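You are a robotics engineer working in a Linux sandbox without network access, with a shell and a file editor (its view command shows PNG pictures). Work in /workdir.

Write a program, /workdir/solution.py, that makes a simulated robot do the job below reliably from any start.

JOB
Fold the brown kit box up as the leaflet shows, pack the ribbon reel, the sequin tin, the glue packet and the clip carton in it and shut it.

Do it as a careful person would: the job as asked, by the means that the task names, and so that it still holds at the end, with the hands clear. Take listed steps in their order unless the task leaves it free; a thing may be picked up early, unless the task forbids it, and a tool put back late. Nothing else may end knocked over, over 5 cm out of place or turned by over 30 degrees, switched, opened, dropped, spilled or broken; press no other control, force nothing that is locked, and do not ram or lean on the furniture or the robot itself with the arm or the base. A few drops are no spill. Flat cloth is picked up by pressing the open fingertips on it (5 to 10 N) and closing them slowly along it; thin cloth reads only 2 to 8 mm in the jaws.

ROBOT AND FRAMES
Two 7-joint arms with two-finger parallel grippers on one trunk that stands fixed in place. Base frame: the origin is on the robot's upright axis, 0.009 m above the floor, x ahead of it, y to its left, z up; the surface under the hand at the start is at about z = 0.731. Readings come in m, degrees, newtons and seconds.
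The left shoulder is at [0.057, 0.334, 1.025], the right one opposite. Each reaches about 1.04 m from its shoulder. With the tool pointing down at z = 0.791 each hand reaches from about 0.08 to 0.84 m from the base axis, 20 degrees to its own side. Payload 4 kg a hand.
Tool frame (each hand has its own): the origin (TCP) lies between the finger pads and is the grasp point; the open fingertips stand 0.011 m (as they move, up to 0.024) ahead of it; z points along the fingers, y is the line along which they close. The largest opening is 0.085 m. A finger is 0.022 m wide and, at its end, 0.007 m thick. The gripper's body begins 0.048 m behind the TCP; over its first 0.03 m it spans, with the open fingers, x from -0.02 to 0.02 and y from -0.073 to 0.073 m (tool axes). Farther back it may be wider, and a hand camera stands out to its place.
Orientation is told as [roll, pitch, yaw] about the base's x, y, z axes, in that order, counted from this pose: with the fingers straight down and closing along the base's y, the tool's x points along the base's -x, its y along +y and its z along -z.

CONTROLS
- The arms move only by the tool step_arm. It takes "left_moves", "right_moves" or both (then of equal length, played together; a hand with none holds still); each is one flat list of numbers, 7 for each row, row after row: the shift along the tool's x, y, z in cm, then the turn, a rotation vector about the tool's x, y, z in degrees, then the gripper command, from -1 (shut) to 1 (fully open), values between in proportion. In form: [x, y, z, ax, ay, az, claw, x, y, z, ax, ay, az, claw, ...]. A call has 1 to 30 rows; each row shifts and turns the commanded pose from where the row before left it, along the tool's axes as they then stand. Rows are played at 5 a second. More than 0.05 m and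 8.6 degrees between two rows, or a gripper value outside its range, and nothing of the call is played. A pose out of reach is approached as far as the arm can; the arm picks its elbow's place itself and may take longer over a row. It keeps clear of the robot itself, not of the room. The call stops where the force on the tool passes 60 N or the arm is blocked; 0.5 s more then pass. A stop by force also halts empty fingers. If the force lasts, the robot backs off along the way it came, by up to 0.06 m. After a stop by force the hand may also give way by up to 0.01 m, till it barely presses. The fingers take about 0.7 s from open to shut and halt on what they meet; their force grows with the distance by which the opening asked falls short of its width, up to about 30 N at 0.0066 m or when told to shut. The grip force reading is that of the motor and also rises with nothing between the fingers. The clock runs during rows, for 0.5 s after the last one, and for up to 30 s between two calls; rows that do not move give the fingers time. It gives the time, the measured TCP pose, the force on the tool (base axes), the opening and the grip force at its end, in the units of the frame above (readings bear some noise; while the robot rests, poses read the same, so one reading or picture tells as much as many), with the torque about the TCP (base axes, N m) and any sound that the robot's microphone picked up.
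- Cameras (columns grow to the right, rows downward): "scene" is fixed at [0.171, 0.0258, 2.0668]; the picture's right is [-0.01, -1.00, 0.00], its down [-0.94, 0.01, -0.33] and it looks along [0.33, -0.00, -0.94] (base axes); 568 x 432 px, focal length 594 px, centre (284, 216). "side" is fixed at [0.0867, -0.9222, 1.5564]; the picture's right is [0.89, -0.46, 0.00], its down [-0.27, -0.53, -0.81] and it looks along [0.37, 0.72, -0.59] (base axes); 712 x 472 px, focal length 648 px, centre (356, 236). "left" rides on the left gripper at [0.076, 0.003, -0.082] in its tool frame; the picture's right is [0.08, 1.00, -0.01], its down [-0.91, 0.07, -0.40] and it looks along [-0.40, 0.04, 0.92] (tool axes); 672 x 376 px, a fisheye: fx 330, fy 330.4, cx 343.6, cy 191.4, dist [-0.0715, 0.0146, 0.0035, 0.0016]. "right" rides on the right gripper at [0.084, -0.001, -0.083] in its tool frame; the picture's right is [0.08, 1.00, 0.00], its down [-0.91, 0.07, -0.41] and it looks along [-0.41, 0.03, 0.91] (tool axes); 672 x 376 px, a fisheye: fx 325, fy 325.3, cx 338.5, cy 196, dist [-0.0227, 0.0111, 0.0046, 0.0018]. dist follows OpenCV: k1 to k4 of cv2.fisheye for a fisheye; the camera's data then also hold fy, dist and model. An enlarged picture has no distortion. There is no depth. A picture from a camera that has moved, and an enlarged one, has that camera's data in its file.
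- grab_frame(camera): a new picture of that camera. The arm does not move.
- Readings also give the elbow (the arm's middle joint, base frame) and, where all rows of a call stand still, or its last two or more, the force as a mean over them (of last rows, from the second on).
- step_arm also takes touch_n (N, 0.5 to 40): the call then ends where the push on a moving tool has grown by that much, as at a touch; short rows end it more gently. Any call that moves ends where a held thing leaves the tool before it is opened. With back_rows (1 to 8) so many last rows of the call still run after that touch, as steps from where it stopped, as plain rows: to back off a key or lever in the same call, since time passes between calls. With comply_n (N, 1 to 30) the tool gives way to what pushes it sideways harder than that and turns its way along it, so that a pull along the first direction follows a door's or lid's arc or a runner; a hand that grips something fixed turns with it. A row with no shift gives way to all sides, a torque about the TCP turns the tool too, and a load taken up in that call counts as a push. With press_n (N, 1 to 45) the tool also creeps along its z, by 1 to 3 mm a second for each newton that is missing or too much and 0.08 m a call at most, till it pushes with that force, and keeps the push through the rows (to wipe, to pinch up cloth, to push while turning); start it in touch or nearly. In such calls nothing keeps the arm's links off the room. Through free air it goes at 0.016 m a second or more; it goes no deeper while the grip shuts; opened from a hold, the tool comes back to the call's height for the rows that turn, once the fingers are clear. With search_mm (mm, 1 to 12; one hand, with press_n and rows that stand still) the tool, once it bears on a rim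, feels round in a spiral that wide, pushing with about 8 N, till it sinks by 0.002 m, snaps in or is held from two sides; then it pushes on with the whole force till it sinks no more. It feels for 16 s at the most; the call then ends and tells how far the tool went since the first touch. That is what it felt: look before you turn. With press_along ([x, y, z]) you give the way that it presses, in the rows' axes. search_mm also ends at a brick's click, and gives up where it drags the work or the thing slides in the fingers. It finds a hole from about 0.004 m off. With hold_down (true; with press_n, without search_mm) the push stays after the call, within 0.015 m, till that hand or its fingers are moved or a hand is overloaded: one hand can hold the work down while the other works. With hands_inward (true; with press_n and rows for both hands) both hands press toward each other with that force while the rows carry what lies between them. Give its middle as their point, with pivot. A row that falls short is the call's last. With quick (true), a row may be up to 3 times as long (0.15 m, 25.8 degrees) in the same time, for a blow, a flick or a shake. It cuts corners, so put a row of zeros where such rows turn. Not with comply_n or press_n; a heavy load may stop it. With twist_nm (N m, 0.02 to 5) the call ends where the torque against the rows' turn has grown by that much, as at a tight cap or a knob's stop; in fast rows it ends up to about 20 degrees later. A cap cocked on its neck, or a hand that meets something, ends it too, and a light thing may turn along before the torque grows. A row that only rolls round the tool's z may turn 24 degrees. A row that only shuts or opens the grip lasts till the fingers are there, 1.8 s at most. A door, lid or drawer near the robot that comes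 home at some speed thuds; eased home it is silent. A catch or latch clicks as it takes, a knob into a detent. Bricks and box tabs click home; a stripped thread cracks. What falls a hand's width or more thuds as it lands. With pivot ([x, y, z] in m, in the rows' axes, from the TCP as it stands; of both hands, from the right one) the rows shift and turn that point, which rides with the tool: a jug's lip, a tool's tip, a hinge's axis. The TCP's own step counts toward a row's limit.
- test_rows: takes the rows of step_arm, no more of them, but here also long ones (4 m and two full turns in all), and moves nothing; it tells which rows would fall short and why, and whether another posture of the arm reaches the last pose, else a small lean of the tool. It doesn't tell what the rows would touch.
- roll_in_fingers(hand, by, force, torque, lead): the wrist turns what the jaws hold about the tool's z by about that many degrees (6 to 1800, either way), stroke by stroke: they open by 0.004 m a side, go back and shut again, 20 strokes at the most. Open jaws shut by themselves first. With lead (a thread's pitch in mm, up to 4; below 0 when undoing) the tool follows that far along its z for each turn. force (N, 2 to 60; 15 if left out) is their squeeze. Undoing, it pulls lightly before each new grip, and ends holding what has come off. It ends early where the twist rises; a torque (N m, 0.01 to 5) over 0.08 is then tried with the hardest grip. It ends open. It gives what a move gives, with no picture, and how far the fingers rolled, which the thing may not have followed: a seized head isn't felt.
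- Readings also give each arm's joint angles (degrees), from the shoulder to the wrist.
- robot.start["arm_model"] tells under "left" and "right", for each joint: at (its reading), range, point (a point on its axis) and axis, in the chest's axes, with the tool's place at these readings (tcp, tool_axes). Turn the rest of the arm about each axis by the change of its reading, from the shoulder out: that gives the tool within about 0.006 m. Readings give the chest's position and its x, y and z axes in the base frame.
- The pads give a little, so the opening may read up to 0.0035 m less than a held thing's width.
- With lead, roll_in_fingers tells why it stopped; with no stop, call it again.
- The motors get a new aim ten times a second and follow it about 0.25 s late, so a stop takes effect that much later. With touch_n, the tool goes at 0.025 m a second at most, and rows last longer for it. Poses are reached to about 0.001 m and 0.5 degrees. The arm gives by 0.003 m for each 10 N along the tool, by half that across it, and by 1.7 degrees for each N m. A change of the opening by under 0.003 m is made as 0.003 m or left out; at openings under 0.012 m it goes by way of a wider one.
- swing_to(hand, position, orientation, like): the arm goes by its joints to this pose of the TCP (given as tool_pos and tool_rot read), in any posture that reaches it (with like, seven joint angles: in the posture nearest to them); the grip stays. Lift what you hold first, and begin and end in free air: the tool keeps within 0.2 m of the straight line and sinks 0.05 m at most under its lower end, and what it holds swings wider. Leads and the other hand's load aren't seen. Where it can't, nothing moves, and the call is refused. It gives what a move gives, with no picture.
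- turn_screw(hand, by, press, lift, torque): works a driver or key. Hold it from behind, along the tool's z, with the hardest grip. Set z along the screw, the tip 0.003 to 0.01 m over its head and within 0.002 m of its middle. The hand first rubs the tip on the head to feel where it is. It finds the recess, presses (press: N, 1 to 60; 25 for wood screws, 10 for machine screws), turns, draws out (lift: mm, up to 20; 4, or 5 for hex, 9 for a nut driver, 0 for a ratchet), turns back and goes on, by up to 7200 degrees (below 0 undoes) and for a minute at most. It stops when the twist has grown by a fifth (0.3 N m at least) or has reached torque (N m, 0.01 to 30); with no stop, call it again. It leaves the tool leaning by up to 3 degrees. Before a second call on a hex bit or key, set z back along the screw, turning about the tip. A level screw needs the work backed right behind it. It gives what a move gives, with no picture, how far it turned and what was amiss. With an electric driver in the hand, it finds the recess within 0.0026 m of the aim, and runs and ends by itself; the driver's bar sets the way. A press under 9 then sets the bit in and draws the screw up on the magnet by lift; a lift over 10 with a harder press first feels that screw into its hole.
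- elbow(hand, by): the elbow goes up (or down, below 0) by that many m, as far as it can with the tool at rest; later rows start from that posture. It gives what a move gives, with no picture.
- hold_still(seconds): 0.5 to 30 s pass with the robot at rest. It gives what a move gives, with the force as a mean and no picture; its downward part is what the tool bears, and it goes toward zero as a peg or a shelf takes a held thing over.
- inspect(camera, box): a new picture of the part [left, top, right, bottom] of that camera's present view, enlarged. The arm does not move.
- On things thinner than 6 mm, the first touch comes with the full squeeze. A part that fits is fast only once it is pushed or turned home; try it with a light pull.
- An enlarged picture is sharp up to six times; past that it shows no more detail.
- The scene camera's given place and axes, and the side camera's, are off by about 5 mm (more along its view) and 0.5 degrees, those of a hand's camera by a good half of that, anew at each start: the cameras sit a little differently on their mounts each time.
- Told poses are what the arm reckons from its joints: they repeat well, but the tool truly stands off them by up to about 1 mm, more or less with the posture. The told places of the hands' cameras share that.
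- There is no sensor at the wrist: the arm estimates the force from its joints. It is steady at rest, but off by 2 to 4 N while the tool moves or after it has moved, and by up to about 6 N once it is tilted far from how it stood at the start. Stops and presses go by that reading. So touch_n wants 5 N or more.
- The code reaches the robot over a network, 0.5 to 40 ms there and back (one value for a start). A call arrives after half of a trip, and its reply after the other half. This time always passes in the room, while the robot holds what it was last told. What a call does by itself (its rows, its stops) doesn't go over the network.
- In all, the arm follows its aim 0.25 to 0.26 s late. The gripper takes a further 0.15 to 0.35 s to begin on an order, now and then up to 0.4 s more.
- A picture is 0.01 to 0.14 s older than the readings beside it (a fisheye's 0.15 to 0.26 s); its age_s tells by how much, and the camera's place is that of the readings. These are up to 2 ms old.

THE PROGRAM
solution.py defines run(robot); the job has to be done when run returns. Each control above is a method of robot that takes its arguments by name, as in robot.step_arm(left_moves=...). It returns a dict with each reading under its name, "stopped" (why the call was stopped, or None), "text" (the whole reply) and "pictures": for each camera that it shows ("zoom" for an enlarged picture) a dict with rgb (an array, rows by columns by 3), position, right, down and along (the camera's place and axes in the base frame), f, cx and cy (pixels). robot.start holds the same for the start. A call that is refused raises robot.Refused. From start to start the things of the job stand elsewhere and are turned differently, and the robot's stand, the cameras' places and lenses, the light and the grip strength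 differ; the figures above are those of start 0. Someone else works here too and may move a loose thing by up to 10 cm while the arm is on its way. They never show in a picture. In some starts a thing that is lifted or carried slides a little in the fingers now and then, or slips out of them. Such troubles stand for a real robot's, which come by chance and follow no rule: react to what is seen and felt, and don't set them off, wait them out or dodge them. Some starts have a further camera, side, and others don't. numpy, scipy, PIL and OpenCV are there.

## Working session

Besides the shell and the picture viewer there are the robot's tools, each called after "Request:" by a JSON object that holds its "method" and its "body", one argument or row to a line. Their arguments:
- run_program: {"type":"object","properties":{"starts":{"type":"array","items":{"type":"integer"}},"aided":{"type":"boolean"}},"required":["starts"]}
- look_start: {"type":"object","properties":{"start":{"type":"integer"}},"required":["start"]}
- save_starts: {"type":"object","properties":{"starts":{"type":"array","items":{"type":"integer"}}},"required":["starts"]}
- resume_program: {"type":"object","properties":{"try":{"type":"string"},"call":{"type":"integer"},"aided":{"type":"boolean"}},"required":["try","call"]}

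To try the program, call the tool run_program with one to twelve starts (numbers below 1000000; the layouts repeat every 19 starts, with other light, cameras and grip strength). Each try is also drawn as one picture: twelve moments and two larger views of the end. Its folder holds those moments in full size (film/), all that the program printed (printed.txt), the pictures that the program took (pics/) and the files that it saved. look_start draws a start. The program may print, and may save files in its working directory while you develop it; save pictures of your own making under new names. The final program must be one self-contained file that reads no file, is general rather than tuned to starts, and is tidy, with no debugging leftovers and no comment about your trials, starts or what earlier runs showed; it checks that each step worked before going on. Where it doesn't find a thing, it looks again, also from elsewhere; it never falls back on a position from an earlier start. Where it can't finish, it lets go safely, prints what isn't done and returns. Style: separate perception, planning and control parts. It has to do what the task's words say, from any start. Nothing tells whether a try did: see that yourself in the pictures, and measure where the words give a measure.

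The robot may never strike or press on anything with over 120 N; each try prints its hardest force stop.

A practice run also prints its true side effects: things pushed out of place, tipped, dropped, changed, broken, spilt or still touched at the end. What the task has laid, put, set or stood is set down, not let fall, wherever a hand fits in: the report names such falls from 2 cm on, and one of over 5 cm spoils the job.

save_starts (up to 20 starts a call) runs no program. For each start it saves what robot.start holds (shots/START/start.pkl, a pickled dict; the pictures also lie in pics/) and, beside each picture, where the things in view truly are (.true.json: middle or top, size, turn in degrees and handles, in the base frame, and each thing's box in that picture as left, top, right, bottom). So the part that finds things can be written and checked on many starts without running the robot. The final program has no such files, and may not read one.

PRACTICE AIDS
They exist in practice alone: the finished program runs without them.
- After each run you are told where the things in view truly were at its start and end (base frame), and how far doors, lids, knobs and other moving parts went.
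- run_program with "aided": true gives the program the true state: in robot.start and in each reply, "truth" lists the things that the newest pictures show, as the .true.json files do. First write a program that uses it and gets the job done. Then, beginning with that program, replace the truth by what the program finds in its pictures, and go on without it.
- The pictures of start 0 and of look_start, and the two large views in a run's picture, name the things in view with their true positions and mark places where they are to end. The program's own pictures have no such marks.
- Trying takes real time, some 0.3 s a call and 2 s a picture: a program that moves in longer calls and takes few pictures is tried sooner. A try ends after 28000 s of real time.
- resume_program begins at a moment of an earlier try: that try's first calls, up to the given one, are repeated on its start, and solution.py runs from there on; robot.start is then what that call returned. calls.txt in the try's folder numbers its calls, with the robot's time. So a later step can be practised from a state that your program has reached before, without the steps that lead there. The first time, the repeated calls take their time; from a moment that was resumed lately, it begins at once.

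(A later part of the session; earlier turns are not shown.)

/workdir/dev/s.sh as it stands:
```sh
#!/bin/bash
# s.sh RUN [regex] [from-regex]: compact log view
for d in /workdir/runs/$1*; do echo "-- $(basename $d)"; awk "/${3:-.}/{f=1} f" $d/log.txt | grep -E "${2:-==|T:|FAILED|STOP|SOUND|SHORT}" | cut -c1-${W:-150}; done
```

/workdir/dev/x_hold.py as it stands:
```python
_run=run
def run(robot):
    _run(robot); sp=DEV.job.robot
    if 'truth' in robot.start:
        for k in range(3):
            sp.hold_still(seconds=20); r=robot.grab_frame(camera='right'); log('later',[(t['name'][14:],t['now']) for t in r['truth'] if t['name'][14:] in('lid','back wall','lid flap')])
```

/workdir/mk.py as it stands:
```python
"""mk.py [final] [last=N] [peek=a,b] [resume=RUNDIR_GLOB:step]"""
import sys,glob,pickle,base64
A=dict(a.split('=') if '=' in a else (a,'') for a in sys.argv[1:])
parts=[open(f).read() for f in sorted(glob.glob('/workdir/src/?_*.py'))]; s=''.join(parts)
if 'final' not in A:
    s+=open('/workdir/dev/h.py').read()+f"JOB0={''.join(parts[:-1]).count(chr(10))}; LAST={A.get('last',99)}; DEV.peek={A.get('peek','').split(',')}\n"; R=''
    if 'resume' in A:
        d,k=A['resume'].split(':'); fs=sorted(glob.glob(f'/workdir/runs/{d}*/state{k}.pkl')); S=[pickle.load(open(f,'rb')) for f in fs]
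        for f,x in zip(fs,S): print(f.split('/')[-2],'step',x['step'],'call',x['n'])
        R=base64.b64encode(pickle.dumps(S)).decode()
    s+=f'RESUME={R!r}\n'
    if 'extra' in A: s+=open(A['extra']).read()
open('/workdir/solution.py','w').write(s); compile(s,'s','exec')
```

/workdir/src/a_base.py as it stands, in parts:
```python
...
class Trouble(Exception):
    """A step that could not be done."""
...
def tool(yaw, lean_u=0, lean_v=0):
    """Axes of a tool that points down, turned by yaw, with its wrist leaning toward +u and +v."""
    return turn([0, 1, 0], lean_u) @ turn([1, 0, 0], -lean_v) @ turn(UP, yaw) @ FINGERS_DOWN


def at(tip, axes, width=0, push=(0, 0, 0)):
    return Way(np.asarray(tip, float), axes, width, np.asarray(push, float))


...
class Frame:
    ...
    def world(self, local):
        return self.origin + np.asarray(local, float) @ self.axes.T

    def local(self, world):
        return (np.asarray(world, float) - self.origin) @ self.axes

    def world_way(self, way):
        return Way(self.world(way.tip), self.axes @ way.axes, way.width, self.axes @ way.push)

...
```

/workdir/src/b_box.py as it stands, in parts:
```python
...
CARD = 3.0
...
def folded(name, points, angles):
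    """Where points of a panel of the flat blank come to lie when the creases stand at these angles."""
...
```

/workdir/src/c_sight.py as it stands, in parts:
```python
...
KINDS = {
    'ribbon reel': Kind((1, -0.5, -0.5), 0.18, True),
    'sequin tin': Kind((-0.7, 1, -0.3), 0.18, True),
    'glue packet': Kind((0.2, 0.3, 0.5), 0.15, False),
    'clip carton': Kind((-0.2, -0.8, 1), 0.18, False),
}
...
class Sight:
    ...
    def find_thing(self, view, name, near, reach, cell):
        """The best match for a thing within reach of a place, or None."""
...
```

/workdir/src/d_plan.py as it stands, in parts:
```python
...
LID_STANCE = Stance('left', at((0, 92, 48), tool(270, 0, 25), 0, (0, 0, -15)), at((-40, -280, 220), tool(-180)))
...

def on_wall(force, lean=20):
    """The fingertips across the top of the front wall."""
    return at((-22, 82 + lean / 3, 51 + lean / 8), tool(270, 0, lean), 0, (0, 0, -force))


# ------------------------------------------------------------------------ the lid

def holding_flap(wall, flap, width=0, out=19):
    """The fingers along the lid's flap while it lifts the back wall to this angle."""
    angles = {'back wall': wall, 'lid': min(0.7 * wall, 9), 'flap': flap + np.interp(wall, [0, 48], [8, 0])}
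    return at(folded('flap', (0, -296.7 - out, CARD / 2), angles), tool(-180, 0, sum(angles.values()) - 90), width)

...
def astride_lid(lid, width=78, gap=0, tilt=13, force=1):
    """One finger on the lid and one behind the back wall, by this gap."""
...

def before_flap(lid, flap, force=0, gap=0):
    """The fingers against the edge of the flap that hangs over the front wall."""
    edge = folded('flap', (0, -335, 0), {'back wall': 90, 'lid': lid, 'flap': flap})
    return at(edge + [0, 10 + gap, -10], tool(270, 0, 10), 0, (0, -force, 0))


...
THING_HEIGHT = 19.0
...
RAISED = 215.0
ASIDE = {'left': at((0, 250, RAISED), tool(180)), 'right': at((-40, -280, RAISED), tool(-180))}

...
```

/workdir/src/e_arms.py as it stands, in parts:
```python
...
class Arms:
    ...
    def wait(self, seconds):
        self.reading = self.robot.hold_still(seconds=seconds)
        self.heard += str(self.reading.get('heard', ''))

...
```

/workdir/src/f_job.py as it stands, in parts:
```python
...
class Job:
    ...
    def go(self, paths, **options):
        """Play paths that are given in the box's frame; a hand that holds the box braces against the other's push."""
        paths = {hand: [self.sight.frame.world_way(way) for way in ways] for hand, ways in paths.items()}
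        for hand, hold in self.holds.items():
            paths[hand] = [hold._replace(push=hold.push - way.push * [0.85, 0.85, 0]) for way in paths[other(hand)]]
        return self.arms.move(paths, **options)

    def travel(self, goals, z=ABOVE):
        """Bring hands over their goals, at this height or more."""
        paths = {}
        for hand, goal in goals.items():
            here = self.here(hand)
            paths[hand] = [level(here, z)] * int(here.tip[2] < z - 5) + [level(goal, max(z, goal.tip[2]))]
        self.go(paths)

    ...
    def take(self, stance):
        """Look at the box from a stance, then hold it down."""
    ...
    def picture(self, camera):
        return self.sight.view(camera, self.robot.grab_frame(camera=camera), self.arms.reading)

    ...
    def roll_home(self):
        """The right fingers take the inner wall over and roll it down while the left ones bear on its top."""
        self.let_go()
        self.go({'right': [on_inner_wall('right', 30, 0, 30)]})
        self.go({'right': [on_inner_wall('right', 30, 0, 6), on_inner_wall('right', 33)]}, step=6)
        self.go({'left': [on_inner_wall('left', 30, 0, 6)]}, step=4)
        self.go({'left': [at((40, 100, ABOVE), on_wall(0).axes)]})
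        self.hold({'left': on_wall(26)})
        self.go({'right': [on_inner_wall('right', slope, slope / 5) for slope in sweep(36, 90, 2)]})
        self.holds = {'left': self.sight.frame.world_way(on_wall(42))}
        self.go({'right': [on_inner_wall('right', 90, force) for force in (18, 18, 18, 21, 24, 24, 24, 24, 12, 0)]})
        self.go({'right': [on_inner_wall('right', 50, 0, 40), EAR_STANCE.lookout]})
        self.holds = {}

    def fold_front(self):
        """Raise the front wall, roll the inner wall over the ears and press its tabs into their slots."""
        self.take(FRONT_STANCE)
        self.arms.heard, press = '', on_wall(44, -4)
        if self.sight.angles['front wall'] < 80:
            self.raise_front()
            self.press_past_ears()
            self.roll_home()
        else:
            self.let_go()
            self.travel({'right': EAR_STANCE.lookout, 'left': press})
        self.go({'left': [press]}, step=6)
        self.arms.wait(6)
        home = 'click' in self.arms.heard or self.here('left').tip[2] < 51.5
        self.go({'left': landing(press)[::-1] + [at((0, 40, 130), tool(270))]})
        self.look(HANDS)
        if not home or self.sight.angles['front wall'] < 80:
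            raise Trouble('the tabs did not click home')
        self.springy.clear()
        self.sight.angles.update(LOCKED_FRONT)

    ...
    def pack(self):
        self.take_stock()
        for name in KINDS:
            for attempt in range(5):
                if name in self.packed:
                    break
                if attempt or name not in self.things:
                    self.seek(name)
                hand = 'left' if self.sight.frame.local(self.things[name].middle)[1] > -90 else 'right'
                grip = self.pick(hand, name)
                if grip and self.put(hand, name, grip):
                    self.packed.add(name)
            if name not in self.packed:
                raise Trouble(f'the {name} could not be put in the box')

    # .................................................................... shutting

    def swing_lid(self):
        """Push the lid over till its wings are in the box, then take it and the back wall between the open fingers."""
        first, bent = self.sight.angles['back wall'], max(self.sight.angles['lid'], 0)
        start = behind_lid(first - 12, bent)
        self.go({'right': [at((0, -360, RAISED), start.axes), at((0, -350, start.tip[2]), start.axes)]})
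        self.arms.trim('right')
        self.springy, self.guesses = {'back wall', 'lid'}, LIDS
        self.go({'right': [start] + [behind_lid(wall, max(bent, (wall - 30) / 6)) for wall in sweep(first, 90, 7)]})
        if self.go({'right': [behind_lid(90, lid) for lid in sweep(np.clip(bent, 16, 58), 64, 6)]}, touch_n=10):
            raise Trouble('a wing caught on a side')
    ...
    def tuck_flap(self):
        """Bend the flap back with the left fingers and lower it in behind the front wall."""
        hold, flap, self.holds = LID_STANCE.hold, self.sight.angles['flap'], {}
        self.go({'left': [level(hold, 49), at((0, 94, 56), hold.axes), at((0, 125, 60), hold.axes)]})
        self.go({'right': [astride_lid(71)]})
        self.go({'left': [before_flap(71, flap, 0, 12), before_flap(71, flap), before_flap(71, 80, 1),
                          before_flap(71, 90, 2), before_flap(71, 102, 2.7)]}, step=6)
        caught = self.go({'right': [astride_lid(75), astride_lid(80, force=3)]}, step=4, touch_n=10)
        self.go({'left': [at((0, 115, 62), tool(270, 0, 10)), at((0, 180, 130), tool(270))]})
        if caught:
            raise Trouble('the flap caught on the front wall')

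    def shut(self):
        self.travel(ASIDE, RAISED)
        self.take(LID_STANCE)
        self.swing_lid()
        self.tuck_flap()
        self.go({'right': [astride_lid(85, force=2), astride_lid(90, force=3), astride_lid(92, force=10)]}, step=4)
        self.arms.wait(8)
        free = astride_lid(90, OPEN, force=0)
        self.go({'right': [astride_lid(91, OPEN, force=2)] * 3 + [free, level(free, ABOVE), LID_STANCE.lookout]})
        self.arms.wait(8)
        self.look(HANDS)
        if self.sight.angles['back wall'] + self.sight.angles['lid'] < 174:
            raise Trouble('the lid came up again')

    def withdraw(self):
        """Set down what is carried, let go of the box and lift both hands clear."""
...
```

```bash
cd /workdir; cp -r src old/src_054; W=190 dev/s.sh 054_start1 . '== 7'
```

```text
-- 054_start1
== 7 shut the lid call 319 t=529
#320 shut:432 |r -40,-279,216 T:
#322 take:51 |r -39,-280,221
#323 take:52 |l -1,91,109
  #325 fit 0.95 462.1,127.9,-10.3 err -1.1,-1.4,0.1
#326 hold:38 |l -0.3,90.7,55.5
#327 hold:39 |l -0.1,90.6,49.3 f=-2,0,-16
#328 swing_lid:409 |r -0,-350,80
#329 swing_lid:412 |r 0,-65,189
#330 swing_lid:413 |r -0,15,103
#331 swing_lid:415 |r -0.3,-57.0,54.9 w=78.4 g=1
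#332 tuck_flap:422 |l -0.8,123.4,59.9 T: K=90 L=65 BE+=90 BE-=90
#334 tuck_flap:423 |r -0.1,-54.6,53.4 w=78.0 g=0 T: L=68 box -0.8,6.6,0.0
#336 tuck_flap:424 |l 0.0,80.7,53.6 T: F=113
#338 tuck_flap:426 STOP in row 2 (right hand): the force on the tool changed by as T: K=86 L=77 F=105 box 0.9,2.8,0.7
#340 tuck_flap:427 |l -0,180,131 T: K=89 L=74 F=65
FAILED Trouble('the flap caught on the front wall') 
#342 withdraw:454 |l -0,180,216
#343 withdraw:454 |r 0,-57,214 w=78.0 g=0
== 7 shut the lid call 344 t=568
#345 shut:432 |l -0,251,216 |r -42,-282,213 T: K=50 L=41 box 1.1,4.9,0.3
#347 take:51 |r -42,-282,219
#348 take:52 |l -0,93,110
#350 look:77 right T: BE-=87
  #350 fit 0.40 461.8,120.3,-9.8 err -2.4,-12.3,-0.2 K=61 L=89(+48)
  #350 fit 0.37 461.4,120.3,-9.6 err -2.7,-12.3,0.1 K=72 L=77(+36)
  #350 fit 0.54 461.9,120.3,-9.8 err -2.3,-12.3,-0.1 K=60 L=62(+21)
  #350 fit 0.87 462.7,132.4,-9.7 err -1.5,-0.2,-0.1 K=48 L=43(+2)
  #350 fit 0.87 462.7,132.4,-9.7 err -1.5,-0.2,-0.1 K=48 L=43(+2)
  #350 fit 0.87 462.7,132.4,-9.7 err -1.5,-0.2,-0.1 K=48 L=43(+2)
  #350 fit 0.25 473.8,107.1,-23.3 err 9.7,-25.5,-13.6 K=72 L=-4(-45)
#351 hold:38 |l -0.4,91.9,57.0
#352 hold:39 |l -0.3,91.6,48.4 f=-2,2,-12
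#353 swing_lid:409 |r -2,-353,137
#354 swing_lid:412 |r 1,-6,138
#355 swing_lid:413 |r 2,15,101 f=1,-1,-4
#356 swing_lid:415 |r 1.4,-57.6,54.3 w=78.0 g=0
#357 tuck_flap:422 |l -0.5,125.2,60.5 T: K=90 L=67 BE-=90 W+=94
#359 tuck_flap:423 |r 0.5,-55.7,51.6 w=78.0 g=0 T: K=90 L=72
#361 tuck_flap:424 |l -0.2,81.9,55.2 T: F=107
#363 tuck_flap:426 |r 0.7,-52.1,48.8 f=1,1,-7 w=78.8 g=2 T: K=89 L=80 F=110
#365 tuck_flap:427 |l 0,181,131 |r 0.0,-53.1,45.7 w=78.0 g=0 T: L=84 F=93 box 0.7,3.5,-0.2
#367 shut:436 |r 0.3,-49.4,40.2 f=1,0,-11 w=79.2 g=4 T: L=94 F=86 box 0.8,6.9,-0.1
#369 shut:437 T:
#371 shut:439 |r -40,-279,220 T:
#373 shut:440 T:
  #377 fit 0.89 463.1,137.2,-9.8 err -1.9,-1.8,0.1 K=92(+4) L=91(-3)
  #377 fit 0.90 463.1,137.2,-9.8 err -1.9,-1.8,0.2 K=91(+3) L=87(-7)
  #377 fit 0.91 463.1,137.2,-9.8 err -1.9,-1.8,0.2 K=90(+2) L=87(-7)
  #377 fit 0.85 464.0,139.0,-10.0 err -1.0,0.0,-0.1 K=58(-30) L=112(+18)
  #377 fit 0.65 464.3,139.7,-10.1 err -0.7,0.7,-0.1 K=57(-31) L=112(+17)
  #377 fit 0.55 464.6,139.8,-10.1 err -0.4,0.8,-0.1 K=57(-31) L=45(-49)
  #377 fit 0.63 464.3,139.7,-10.1 err -0.7,0.7,-0.1 K=57(-31) L=110(+16)
== end t=623
later [('lid flap', 85.5), ('lid', 94.3)]
later [('lid flap', 85.5), ('lid', 94.3)]
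later [('lid flap', 85.5), ('lid', 94.3)]
```

```bash
cd /workdir && for s in 2 7 9; do W=170 dev/s.sh 054_start$s 'tuck|shut:|fit|later' '== 7'; done
```

```text
-- 054_start2
#366 shut:432 |r -40,-280,215 T:
  #371 fit 1.00 488.8,136.2,3.2 err -1.7,-1.0,0.3
#378 tuck_flap:422 |l 0.4,124.7,59.7 T: K=90 L=65 BE+=90 BE-=90
#380 tuck_flap:423 |r 0.3,-55.5,52.5 w=78.8 g=0 T: L=69 box 1.0,4.2,-0.2
#382 tuck_flap:424 |l 0.3,81.8,54.1 T: L=68 F=110
#384 tuck_flap:426 |r 0.5,-52.3,50.8 f=-1,-0,-5 w=80.3 g=2 T: K=87 L=79 F=114
#386 tuck_flap:427 |l 0,181,130 |r -0.3,-52.5,47.5 w=79.3 g=1 T: L=83 F=92 box 0.1,8.2,-0.1
#388 shut:436 |r -0.1,-49.9,39.7 f=-0,-2,-7 w=80.1 g=4 T: K=88 L=94 F=86 box 0.5,11.2,0.1
#390 shut:437 T:
#392 shut:439 |r -40,-281,221 T:
#394 shut:440 T:
  #398 fit 0.95 486.6,147.0,3.5 err -1.9,-0.6,0.4 K=90 L=90(-5)
  #398 fit 0.96 486.5,147.0,3.5 err -2.0,-0.5,0.4 K=87 L=90(-5)
  #398 fit 0.96 486.5,147.0,3.5 err -2.1,-0.5,0.4 K=83 L=93(-2)
  #398 fit 0.88 487.1,146.7,3.2 err -1.4,-0.8,0.1 K=58 L=109(+14)
  #398 fit 0.78 487.0,147.3,3.3 err -1.6,-0.3,0.2 K=58 L=108(+13)
  #398 fit 0.63 480.8,146.9,3.3 err -7.7,-0.7,0.2 K=58 L=10(-85)
  #398 fit 0.61 486.6,146.4,3.4 err -2.0,-1.2,0.3 K=37 L=-5(-99)
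later [('lid flap', 85.1), ('lid', 94.6)]
later [('lid flap', 85.1), ('lid', 94.6)]
later [('lid flap', 85.1), ('lid', 94.6)]
-- 054_start7
#302 shut:432 |r -40,-280,216 T:
  #307 fit 0.99 475.9,132.9,-9.5 err -0.6,-1.7,0.0
#314 tuck_flap:422 |l -0.1,124.8,59.4 T: K=90 L=64 BE+=90 BE-=90
#316 tuck_flap:423 |r -0.3,-54.4,53.8 w=78.7 g=1 T: L=68 box -0.8,5.6,0.2
#318 tuck_flap:424 |l 0.4,81.5,53.9 T: F=110
#320 tuck_flap:426 |r -0.6,-50.9,51.1 f=2,2,-5 w=80.0 g=3 T: K=87 L=79 F=114
#322 tuck_flap:427 |l -0,181,129 |r -0.5,-51.8,47.8 w=79.0 g=0 T: L=82 F=91 box -1.1,7.2,0.2
#324 shut:436 |r -1.0,-49.4,40.1 f=-0,-4,-5 w=80.0 g=3 T: K=90 L=92 F=88
#326 shut:437 T:
#328 shut:439 |r -40,-280,221 T:
#330 shut:440 T:
  #334 fit 0.98 475.7,139.7,-9.2 err -0.2,-0.9,0.3 K=92 L=90(-2)
  #334 fit 0.96 475.7,139.7,-9.2 err -0.3,-0.8,0.3 K=90 L=88(-5)
  #334 fit 0.96 475.6,139.8,-9.3 err -0.3,-0.7,0.2 K=84 L=92
  #334 fit 0.88 475.8,139.7,-9.3 err -0.1,-0.9,0.2 K=59 L=109(+16)
  #334 fit 0.66 476.2,140.6,-9.5 err 0.3,0.0,0.0 K=58 L=109(+17)
  #334 fit 0.63 469.8,140.8,-9.5 err -6.1,0.2,0.0 K=59 L=8(-84)
  #334 fit 0.63 475.7,139.9,-9.3 err -0.2,-0.7,0.2 K=51 L=-6(-98)
later [('lid flap', 87.7), ('lid', 92.5)]
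later [('lid flap', 87.7), ('lid', 92.5)]
later [('lid flap', 87.7), ('lid', 92.5)]
-- 054_start9
#348 shut:432 |r -40,-280,215 T:
  #353 fit 1.00 480.7,110.7,3.6 err 0.3,-2.2,0.0
#360 tuck_flap:422 |l 0.5,124.7,59.4 T: K=90 L=64 BE+=90 BE-=90
#362 tuck_flap:423 |r -0.4,-55.5,52.3 w=78.8 g=1 T: L=69 box -0.9,5.9,0.1
#364 tuck_flap:424 |l 0.7,81.9,53.6 T: L=68 F=110
#366 tuck_flap:426 |r 0.3,-51.4,51.1 f=1,0,-6 w=79.9 g=3 T: K=88 L=77 F=114
#368 tuck_flap:427 |l 0,180,130 |r -0.1,-52.5,48.1 w=79.2 g=1 T: L=81 F=93
#370 shut:436 |r -1.8,-49.4,39.6 f=2,-2,-9 w=79.6 g=3 T: K=90 L=92 F=88 box -1.5,8.9,-0.3
#372 shut:437 T: K=88 L=94 F=86
#374 shut:439 |r -40,-280,220 T:
#376 shut:440 T:
  #380 fit 0.92 478.4,117.9,3.6 err -0.0,-1.4,0.0 K=92 L=91(-3)
  #380 fit 0.93 478.5,117.9,3.6 err 0.0,-1.3,0.0 K=91 L=87(-7)
  #380 fit 0.93 478.4,118.0,3.6 err -0.1,-1.2,0.0 K=81 L=95
  #380 fit 0.81 478.6,117.6,3.5 err 0.2,-1.6,-0.1 K=58 L=109(+15)
  #380 fit 0.63 479.6,120.3,3.3 err 1.1,1.1,-0.2 K=56 L=94
  #380 fit 0.65 478.8,118.1,3.6 err 0.4,-1.1,0.1 K=58 L=9(-85)
  #380 fit 0.54 478.5,117.3,3.7 err 0.0,-2.0,0.1 K=47 L=5(-89)
later [('lid flap', 85.9), ('lid', 94.0)]
later [('lid flap', 85.9), ('lid', 94.0)]
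later [('lid flap', 85.9), ('lid', 94.0)]
```

```bash
cd /workdir && W=170 dev/s.sh 054_start 'roll_home|press_past|fold_front|raise_front' '== 3' | head -130
```

```text
-- 054_start1
#111 raise_front:224 |l 51,213,81
#112 raise_front:225 |l 50.2,206.4,5.7
#113 raise_front:229 |l 50,56,71 f=-4,-2,-1
#114 press_past_ears:233 |l 51.0,43.7,56.2 f=-2,4,-12
#115 press_past_ears:233 |l 50.6,47.8,45.3 f=-1,1,-8
#119 roll_home:244 |r -21.7,38.2,64.8 T: A=90 B=11 C=115 S+=84 S-=84 FE+=90 FE-=90
#121 roll_home:245 |r -23.2,51.4,34.6 T: C=117
#123 roll_home:246 |l 50.6,44.3,50.6 T: B=10
#125 roll_home:247 |l 41,100,80 T:
#129 roll_home:249 |l -21.3,81.6,52.4 f=-2,-5,-22 |r -24.5,69.4,13.0 f=2,14,-7 T: B=70 C=110 S+=88 S-=88
#131 roll_home:251 |l -21.2,86.9,52.0 f=-1,1,-33 |r -24.1,70.7,11.1 f=1,2,-5 T: B=78 C=102 K=-2 tilt 5
#133 roll_home:252 |r -0,-171,130 T: B=79 C=100 L=-1 tilt 5
#135 fold_front:266 |l -21.1,81.5,50.6 f=1,-6,-35 SOUND click, click
#137 fold_front:269 |l 0,39,129
-- 054_start2
#131 raise_front:224 |l 51,211,81
#132 raise_front:225 |l 51.0,206.2,5.4
#133 raise_front:229 |l 50,55,71
#134 press_past_ears:233 |l 51.2,42.2,59.5 f=2,1,-16
#135 press_past_ears:233 |l 51.1,43.4,56.9 f=5,5,-29
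#136 press_past_ears:235 |l 51.1,44.4,54.1 f=3,4,-23
#138 press_past_ears:235 |l 49.2,48.7,41.7
#141 roll_home:244 |r -23.3,38.0,65.0 T: A=89 B=9 C=119 S+=84 S-=84 FE+=90 FE-=90
#143 roll_home:245 |r -22.9,49.0,31.2 T:
#145 roll_home:246 |l 49.8,44.0,50.3 T: C=117 box -0.1,0.5,-0.3
#147 roll_home:247 |l 39,100,81 T:
#151 roll_home:249 |l -22.3,81.3,53.2 f=0,-3,-19 |r -24.0,70.7,13.5 f=3,12,-3 T: B=68 C=112 S+=88 S-=88
#153 roll_home:251 |l -22.5,88.0,52.5 f=2,-0,-31 |r -23.2,70.8,11.6 T: B=79 C=100 K=-2 tilt 7
#155 roll_home:252 |r -1,-172,130 SOUND click, click T: B=80 C=98 L=-1 tilt 8
#157 fold_front:266 |l -22.1,80.5,50.2 f=2,-2,-32
#159 fold_front:269 |l -1,39,131
-- 054_start7
#111 raise_front:224 |l 50,212,82
#112 raise_front:225 |l 50.2,206.6,6.5
#113 raise_front:229 |l 50,55,71
#114 press_past_ears:233 |l 50.9,42.0,59.7 f=2,2,-18
#115 press_past_ears:233 |l 50.8,43.2,55.5 f=4,7,-28
#116 press_past_ears:235 |l 50.5,48.3,42.4
#119 roll_home:244 |r -24.0,38.7,65.6 T: A=90 B=10 C=117 S+=84 S-=84 FE+=90 FE-=90
#121 roll_home:245 |r -25.3,50.3,32.5 T: C=118 box -0.3,0.5,0.5
#123 roll_home:246 |l 50.3,43.3,49.9 T:
#125 roll_home:247 |l 40,99,80 T: B=9
#129 roll_home:249 |l -21.3,81.4,53.5 f=-1,-5,-20 |r -25.9,72.1,13.6 f=2,13,-2 T: A=90 B=69 C=111 S+=88 S-=88 box -0.2,2.5,0.3
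#131 roll_home:251 |l -21.1,86.2,52.9 f=0,1,-33 |r -24.1,71.8,12.1 T: A=90 B=77 C=102 K=-2 tilt 5
#133 roll_home:252 |r -3,-171,131 T: B=79 C=100 L=-1 tilt 5
#135 fold_front:266 |l -20.9,80.7,50.5 f=-1,-2,-31 SOUND click, click
#137 fold_front:269 |l 0,39,130
-- 054_start9
#131 raise_front:224 |l 51,212,81
#132 raise_front:225 |l 51.5,207.1,5.8
#133 raise_front:229 |l 49,55,71 f=2,-1,-4
#134 press_past_ears:233 |l 51.3,42.1,61.4 f=3,0,-20
#135 press_past_ears:233 |l 51.4,42.4,59.8 f=6,3,-32
#136 press_past_ears:235 |l 51.2,43.1,57.9 f=5,3,-29
#138 press_past_ears:235 |l 51.4,44.3,55.5 f=4,3,-25
#140 press_past_ears:235 |l 51.4,45.7,53.0 f=3,2,-21
#141 press_past_ears:238 |l 50.0,49.6,42.1
#142 press_past_ears:235 |l 48.7,49.3,40.0
#143 press_past_ears:237 |l 48.7,48.5,41.9
#145 roll_home:244 |r -22.7,38.8,63.7 T: A=89 B=8 C=121 S+=85 S-=85 FE+=89 FE-=89
#147 roll_home:245 |r -24.0,52.1,32.4 T: C=122
#149 roll_home:246 |l 49.8,42.7,50.2 T:
#151 roll_home:247 |l 39,98,80 T:
#155 roll_home:249 |l -21.6,83.5,53.4 f=-1,-7,-22 |r -26.0,73.5,12.6 f=4,14,-5 T: A=90 B=70 C=110 S+=88 S-=88 box 0.4,4.2,-0.2
#157 roll_home:251 |l -21.4,84.3,53.2 f=0,3,-35 |r -23.1,72.8,10.9 T: B=74 C=106
#159 roll_home:252 |r -0,-169,129 T: A=90 C=104
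#161 fold_front:266 |l -21.4,82.9,50.5 f=-1,-9,-36 SOUND click, click
#163 fold_front:269 |l -1,39,129
```

```bash
cd /workdir && python3 - <<'E'
import re
p='src/d_plan.py'; s=open(p).read()
s=s.replace('''def on_wall(force, lean=20):
    """The fingertips across the top of the front wall."""
    return at((-22, 82 + lean / 3, 51 + lean / 8), tool(270, 0, lean), 0, (0, 0, -force))
''','''def on_wall(force, v=88.7, lean=20):
    """The fingertips across the top of the front wall, which comes inward as it is rolled."""
    return at((-22, v, 51 + lean / 8), tool(270, 0, lean), 0, (0, 0, -force))
''')
s=s.replace('''def before_flap(lid, flap, force=0, gap=0):
    """The fingers against the edge of the flap that hangs over the front wall."""
    edge = folded('flap', (0, -335, 0), {'back wall': 90, 'lid': lid, 'flap': flap})
    return at(edge + [0, 10 + gap, -10], tool(270, 0, 10), 0, (0, -force, 0))
''','''def before_flap(flap, force=0, gap=0, lean=10):
    """The fingers just over the front wall, against the edge of the flap that hangs before them at this angle."""
    edge = folded('flap', (0, -335, 0), {'back wall': 90, 'lid': AJAR, 'flap': flap})
    return at(edge + [0, 10 + gap, lean / 5 - 12], tool(270, 0, lean), 0, (0, -force, 0))
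''')
s=s.replace('''# ------------------------------------------------------------------------ the lid

''','''# ------------------------------------------------------------------------ the lid

AJAR = 71


''')
s=s.replace('''ASIDE = {''','''OVER_BOX = at((-60, -10, 110), tool(180))
ASIDE = {''')
open(p,'w').write(s)
p='src/f_job.py'; s=open(p).read()
s=s.replace("world_way(on_wall(42))","world_way(on_wall(42, 84))").replace("on_wall(44, -4)","on_wall(44, 80.7, -4)")
a=s.index("        self.go({'right': [astride_lid(71)]})"); b=s.index("        self.arms.wait(8)\n        free")
s=s[:a]+'''        self.go({'right': [astride_lid(AJAR)]})
        self.go({'left': [before_flap(flap, 0, 12), before_flap(flap), before_flap(80, 1), before_flap(90, 2),
                          before_flap(99, 2.7)]}, step=6)
        self.go({'right': [astride_lid(lid, force=4) for lid in np.linspace(AJAR, 83, 7)],
                 'left': [before_flap(99, 2.7, gap, lean) for gap, lean in np.linspace((0, 10), (3, 18), 7)]})
        self.go({'left': [at((0, 115, 62), tool(270, 0, 18)), at((0, 180, 130), tool(270))]})
        if self.go({'right': [astride_lid(88, force=3)]}, step=4, touch_n=14):
            raise Trouble('the flap caught on the front wall')

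    def is_shut(self):
        return self.sight.angles['back wall'] + self.sight.angles['lid'] > 174

    def shut(self):
        self.travel(ASIDE, RAISED)
        self.take(LID_STANCE)
        if self.is_shut():
            return self.withdraw()
        self.swing_lid()
        self.tuck_flap()
        self.go({'right': [astride_lid(90, force=3), astride_lid(92, force=10)]}, step=4)
'''+s[b:]
open(p,'w').write(s)
E
W=170 dev/s.sh 054_start1 . '== 6' | head -75; python3 -c "
exec(open('/workdir/src/a_base.py').read()); print(tool(180)[:,0], tool(270)[:,0])"
```

```text
-- 054_start1
== 6 pack the things call 226 t=402
#227 let_go:44 |l 1,8,79
#228 overview:67 |l -134,373,267 |r 55,-649,270
  #229 fit 1.00 463.2,129.4,-10.5 
  #229 scene ribbon reel: 435.0,358.0,-90.0,49.4,47.4 err -2.0,-4.0,0.0,3.4,1.4
  #229 scene sequin tin: 525.5,379.5,45.0,50.9,43.8 err -3.5,-4.5,0.0,5.9,-1.2
  #229 scene glue packet: 397.6,-288.8,63.4,55.1,46.1 err -0.4,2.2,-0.6,1.1,3.1
  #229 scene clip carton: 492.8,-320.6,55.0,53.5,42.0 err -4.2,3.4,0.0,0.5,7.0
#230 pick:343 |r -40,-281,216
#231 pick:344 |l -122,250,212 w=64.0 g=0
#232 pick:346 |l -122,249,87 w=64.0 g=0
  #234 left ribbon reel: 436.3,362.3,-45.0,44.5,43.8 err -0.7,0.3,0.0,-1.5,-2.2
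#235 pick:351 |l -68.7,224.2,37.8 w=60.0 g=0
  #237 left ribbon reel: 437.8,360.8,45.0,43.1,43.1 err 0.8,-1.2,0.0,-2.9,-2.9
#238 pick:354 |l -67.2,225.1,3.2 w=60.0 g=0
#239 pick:356 |l -67.1,225.0,3.7 w=46.0 g=2
#241 put:375 |l -30.6,22.5,68.8 w=46.0 g=18
#243 look:77 left T: K=40
  #244 fit 0.95 461.9,128.1,-10.3 err -1.3,-1.2,-0.0
#245 put:377 |l -30.5,22.1,34.8 w=46.0 g=18
#246 set_down:364 |l -31.3,20.8,6.6 w=46.0 g=18
#247 set_down:367 |l -31.5,20.8,6.4 w=54.8 g=0
#248 set_down:368 |l -32,21,101 w=54.8 g=0
#249 put:383 |l -91,20,90 w=42.8 g=0
  #251 left ribbon reel: 434.4,153.4,-90.0,42.7,42.7 err -0.6,-0.6,0.0,-3.3,-3.3
#253 pick:344 |l -36,288,214 w=59.6 g=0
#254 pick:346 |l -35,287,89 w=59.6 g=0
  #256 left sequin tin: 528.0,384.0,-90.0,43.7,41.7 err -1.0,0.0,0.0,-1.3,-3.3
#257 pick:351 |l 18.6,262.9,39.3 w=56.8 g=0
  #259 left sequin tin: 530.8,382.1,-26.6,48.6,42.7 err 1.8,-1.9,0.0,3.6,-2.3
#260 pick:354 |l 19.2,263.7,3.2 w=56.8 g=0
#261 pick:356 |l 18.9,263.8,4.0 w=44.4 g=2
#263 put:375 |l 33.3,22.1,69.4 w=44.4 g=21
  #266 fit 0.96 462.2,128.0,-10.3 err -1.0,-1.3,-0.0
#267 put:377 |l 33.2,22.3,35.0 w=44.4 g=22
#268 set_down:364 |l 32.7,20.6,6.9 w=44.4 g=21
#269 set_down:367 |l 32.7,20.8,6.3 w=52.4 g=0
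#270 set_down:368 |l 33,21,100 w=52.4 g=0
#271 put:383 |l -28,22,89 w=40.4 g=0
  #273 left sequin tin: 498.1,142.6,-33.7,42.9,41.2 err 0.1,0.6,0.0,-2.1,-3.8
#274 pick:343 |l -1,249,214
#275 pick:344 |r -6,-479,216 w=62.4 g=0
#276 pick:346 |r -6,-479,90 w=62.0 g=0
  #278 right glue packet: 396.7,-291.9,64.4,52.9,42.1 err -1.3,-0.9,0.4,-1.1,-0.9
#279 pick:351 |r 10.6,-424.1,41.0 w=58.4 g=0
  #281 right glue packet: 396.7,-291.5,64.5,53.6,42.5 err -1.3,-0.5,0.5,-0.4,-0.5
#282 pick:354 |r 11.1,-424.7,3.8 w=58.0 g=0
#283 pick:356 |r 10.8,-424.8,3.8 w=44.0 g=0
#284 pick:356 |r 11.1,-425.0,4.7 w=42.3 g=7
#285 put:375 |r -29.2,-43.6,68.0 w=42.3 g=7
  #288 fit 0.93 462.8,130.2,-10.6 err -0.4,1.0,-0.3
#289 put:377 |r -29.4,-42.3,33.8 w=42.3 g=8
#290 set_down:364 |r -28.5,-42.8,7.7 w=42.3 g=7
#291 set_down:367 |r -28.9,-43.0,8.3 w=50.8 g=0
#292 set_down:368 |r -29,-44,101 w=50.8 g=0
#293 put:383 |r -29,-103,91 w=40.8 g=0
  #295 right glue packet: 426.2,93.1,79.7,53.5,42.9 err -0.8,-1.9,-0.3,-0.5,-0.1
#296 pick:343 |l -2,250,214
#297 pick:344 |r 89,-492,215 w=58.0 g=0
#298 pick:346 |r 89,-492,90 w=58.0 g=0
  #300 right clip carton: 495.5,-324.9,55.0,53.6,35.9 err -1.5,-0.9,0.0,0.6,0.9
#301 pick:351 |r 117.1,-440.3,40.5 w=52.0 g=0
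  #303 right clip carton: 498.1,-321.0,54.5,59.3,35.0 err 1.1,3.0,-0.5,6.3,-0.0
#304 pick:354 |r 116.0,-441.4,3.5 w=52.0 g=0
#305 pick:356 |r 116.2,-441.2,4.1 w=38.0 g=0
#306 pick:356 |r 116.1,-441.2,3.7 w=34.8 g=2
#308 put:375 |r 30.7,-43.3,68.8 w=34.4 g=17
  #311 fit 0.88 463.0,130.5,-10.5 err -0.3,1.2,-0.2
#312 put:377 |r 30.1,-43.5,33.8 w=34.4 g=17
#313 set_down:364 |r 31.2,-42.3,7.1 w=34.4 g=17
#314 set_down:367 |r 31.1,-42.4,8.1 w=42.3 g=0
#315 set_down:368 |r 32,-42,101 w=42.3 g=0
#316 put:383 |r 31,-103,91 w=31.6 g=0
  #318 right clip carton: 485.4,82.9,79.7,53.3,35.0 err -0.6,-1.1,0.7,0.3,-0.0
[ 1.0000000e+00 -1.2246468e-16  0.0000000e+00] [2.22044605e-16 1.00000000e+00 0.00000000e+00]
```

```bash
cd /workdir && python3 - <<'E'
p='src/f_job.py'; s=open(p).read()
s=s.replace('''                raise Trouble(f'the {name} could not be put in the box')
''','''                raise Trouble(f'the {name} could not be put in the box')
        self.check_contents()

    def check_contents(self):
        self.travel({'right': ASIDE['right']}, RAISED)
        self.travel({'left': OVER_BOX})
        self.arms.wait(0.5)
        view, frame = self.picture('left'), self.sight.frame
        found = {name: self.sight.find_thing(view, name, frame.world([0, 0, CARD + THING_HEIGHT]), 160, 1.0) for name in KINDS}
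        self.packed = {name for name, thing in found.items() if thing and np.abs(frame.local(thing.middle)).max() < 70}
        if len(self.packed) < len(KINDS):
            raise Trouble(f'not seen in the box: {", ".join(KINDS.keys() - self.packed)}')
''')
s=s.replace('''        if self.sight.angles['back wall'] + self.sight.angles['lid'] < 174:''','''        if not self.is_shut():''')
open(p,'w').write(s)
E
sed -n 1,200p dev/mock.py | head -70; python3 mk.py peek=tuck_flap,roll_home extra=dev/x_hold.py
```

```text
"""kinematic stand-in with perfect sight: checks hand-hand clearance, reach and row limits of src/*"""
import numpy as np,pickle,sys,os,glob
from scipy.spatial.transform import Rotation as Rot
_old=open('old/mock.py').read(); exec(_old[_old.index('R0='):_old.index('class Mock')])
parts=[open(f).read() for f in sorted(glob.glob('src/?_*.py'))]; exec(compile(''.join(parts),'sol','exec')); JOB0=''.join(parts[:-1]).count('\n')
compliance=lambda h,t: np.zeros((3,3))
class Mock:
    class Refused(Exception): pass
    def __init__(s,start):
        s.start=start; s.n=0; s.t=0; s.pics=0; s.seen={}
        s.s={h:[np.array(start[h+'_tool_pos'])*1000,Rot.from_euler('xyz',start[h+'_tool_rot'],degrees=True).as_matrix()@R0,start[h+'_width']*1000] for h in SH}
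    def reply(s):
        r=dict(s.start); r['stopped']=None; s.n+=1; r['heard']='click, click'
        for h,(p,R,w) in s.s.items():
            r[h+'_tool_pos']=p/1000; r[h+'_tool_rot']=Rot.from_matrix(R@R0).as_euler('xyz',degrees=True); r[h+'_width']=w/1000; r[h+'_grip_force']=9
        return r
    def step_arm(s,**kw):
        rows={h:np.reshape(kw[h+'_moves'],(-1,7)) for h in SH if h+'_moves' in kw}; worst=(1e9,); reach=0; near=999
        n=len(next(iter(rows.values()))); s.t+=n*.2+.5
        for i in range(n):
            for h,r in rows.items():
                r=r[i]; assert np.linalg.norm(r[:3])<=5 and (np.linalg.norm(r[3:6])<=8.6 or not r[:5].any()) and abs(r[6])<=1,r
                p,R,w=s.s[h]; s.s[h]=[p+R@r[:3]*10,R@Rot.from_rotvec(r[3:6],degrees=True).as_matrix(),(r[6]+1)*42.5]
                d=np.linalg.norm(s.s[h][0]-309.5*s.s[h][1][:,2]-SH[h]); reach=max(reach,d); near=min(near,d)
            if np.linalg.norm(s.s['left'][0]-s.s['right'][0])<330:
                worst=min(worst,clear(s.s['left'],s.s['right'])+(i,),(round(np.linalg.norm(forearm('left',*s.s['left'][:2])[:,None]-forearm('right',*s.s['right'][:2]),axis=2).min()-95,1),'arm','arm',i))
        if worst[0]<10 or reach>728 or near<280:
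            fr=sys._getframe(1); o=[]
            while fr.f_code.co_name!='run':
                if fr.f_code.co_name not in('_play','move','go','travel'): o.append(f'{fr.f_code.co_name}:{fr.f_lineno-JOB0}')
                fr=fr.f_back
            print(' ',' '.join(o),*(worst if worst[0]<10 else ()),'reach %.0f..%.0f'%(near,reach))
        return s.reply()
    def swing_to(s,**k): return s.reply()
    def hold_still(s,seconds): s.t+=seconds; return s.reply()
    def grab_frame(s,camera): s.pics+=1; return s.reply()
L=pickle.load(open('dev/lay.pkl','rb'))
for st in sys.argv[1:] or ['0']:
    t,B,I=L[st]; print('start',st); PUT=set()
    def blank(s,v): s.frame=Frame(*t); return True
    Sight.find_blank=blank; Sight.learn_card=Sight.search=Sight.search_crease=lambda *a: None; Sight.fit=lambda *a,**k: 1; Job.feel_table=lambda s: None
    Sight.borders=lambda s,v: tuple(Border(*b) for b in B)
    Sight.find_thing=lambda s,v,n,*a: Thing(s.frame.world([*SPOTS[n],20]) if n in PUT else np.array(I[n]['centre'])*1000+[0,0,9],I[n]['yaw'],*(np.array(I[n]['size'][:2])*1000))
    if not hasattr(Job,'put0'): Job.put0=Job.put
    def put(s,h,n,*a): r=s.put0(h,n,*a); PUT.add(n); return r
    Job.put=put
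    r=Mock(pickle.load(open(f'shots/{int(st)%19}/start.pkl','rb'))); run(r); print('  calls',r.n,'time %.0f'%r.t,'pictures',r.pics)
```

```bash
cd /workdir && timeout 500 python3 dev/mock.py 0 2>&1 | tail -30
```

```text
start 0
  roll_home:245 fold_front:262 attempt:481 6.0 link1 link1 4 reach 547..550
  roll_home:246 fold_front:262 attempt:481 7.7 link1 link1 0 reach 545..546
  roll_home:251 fold_front:262 attempt:481 7.0 finger link1 0 reach 476..558
The box is folded, packed and shut.
  calls 407 time 573 pictures 82
```

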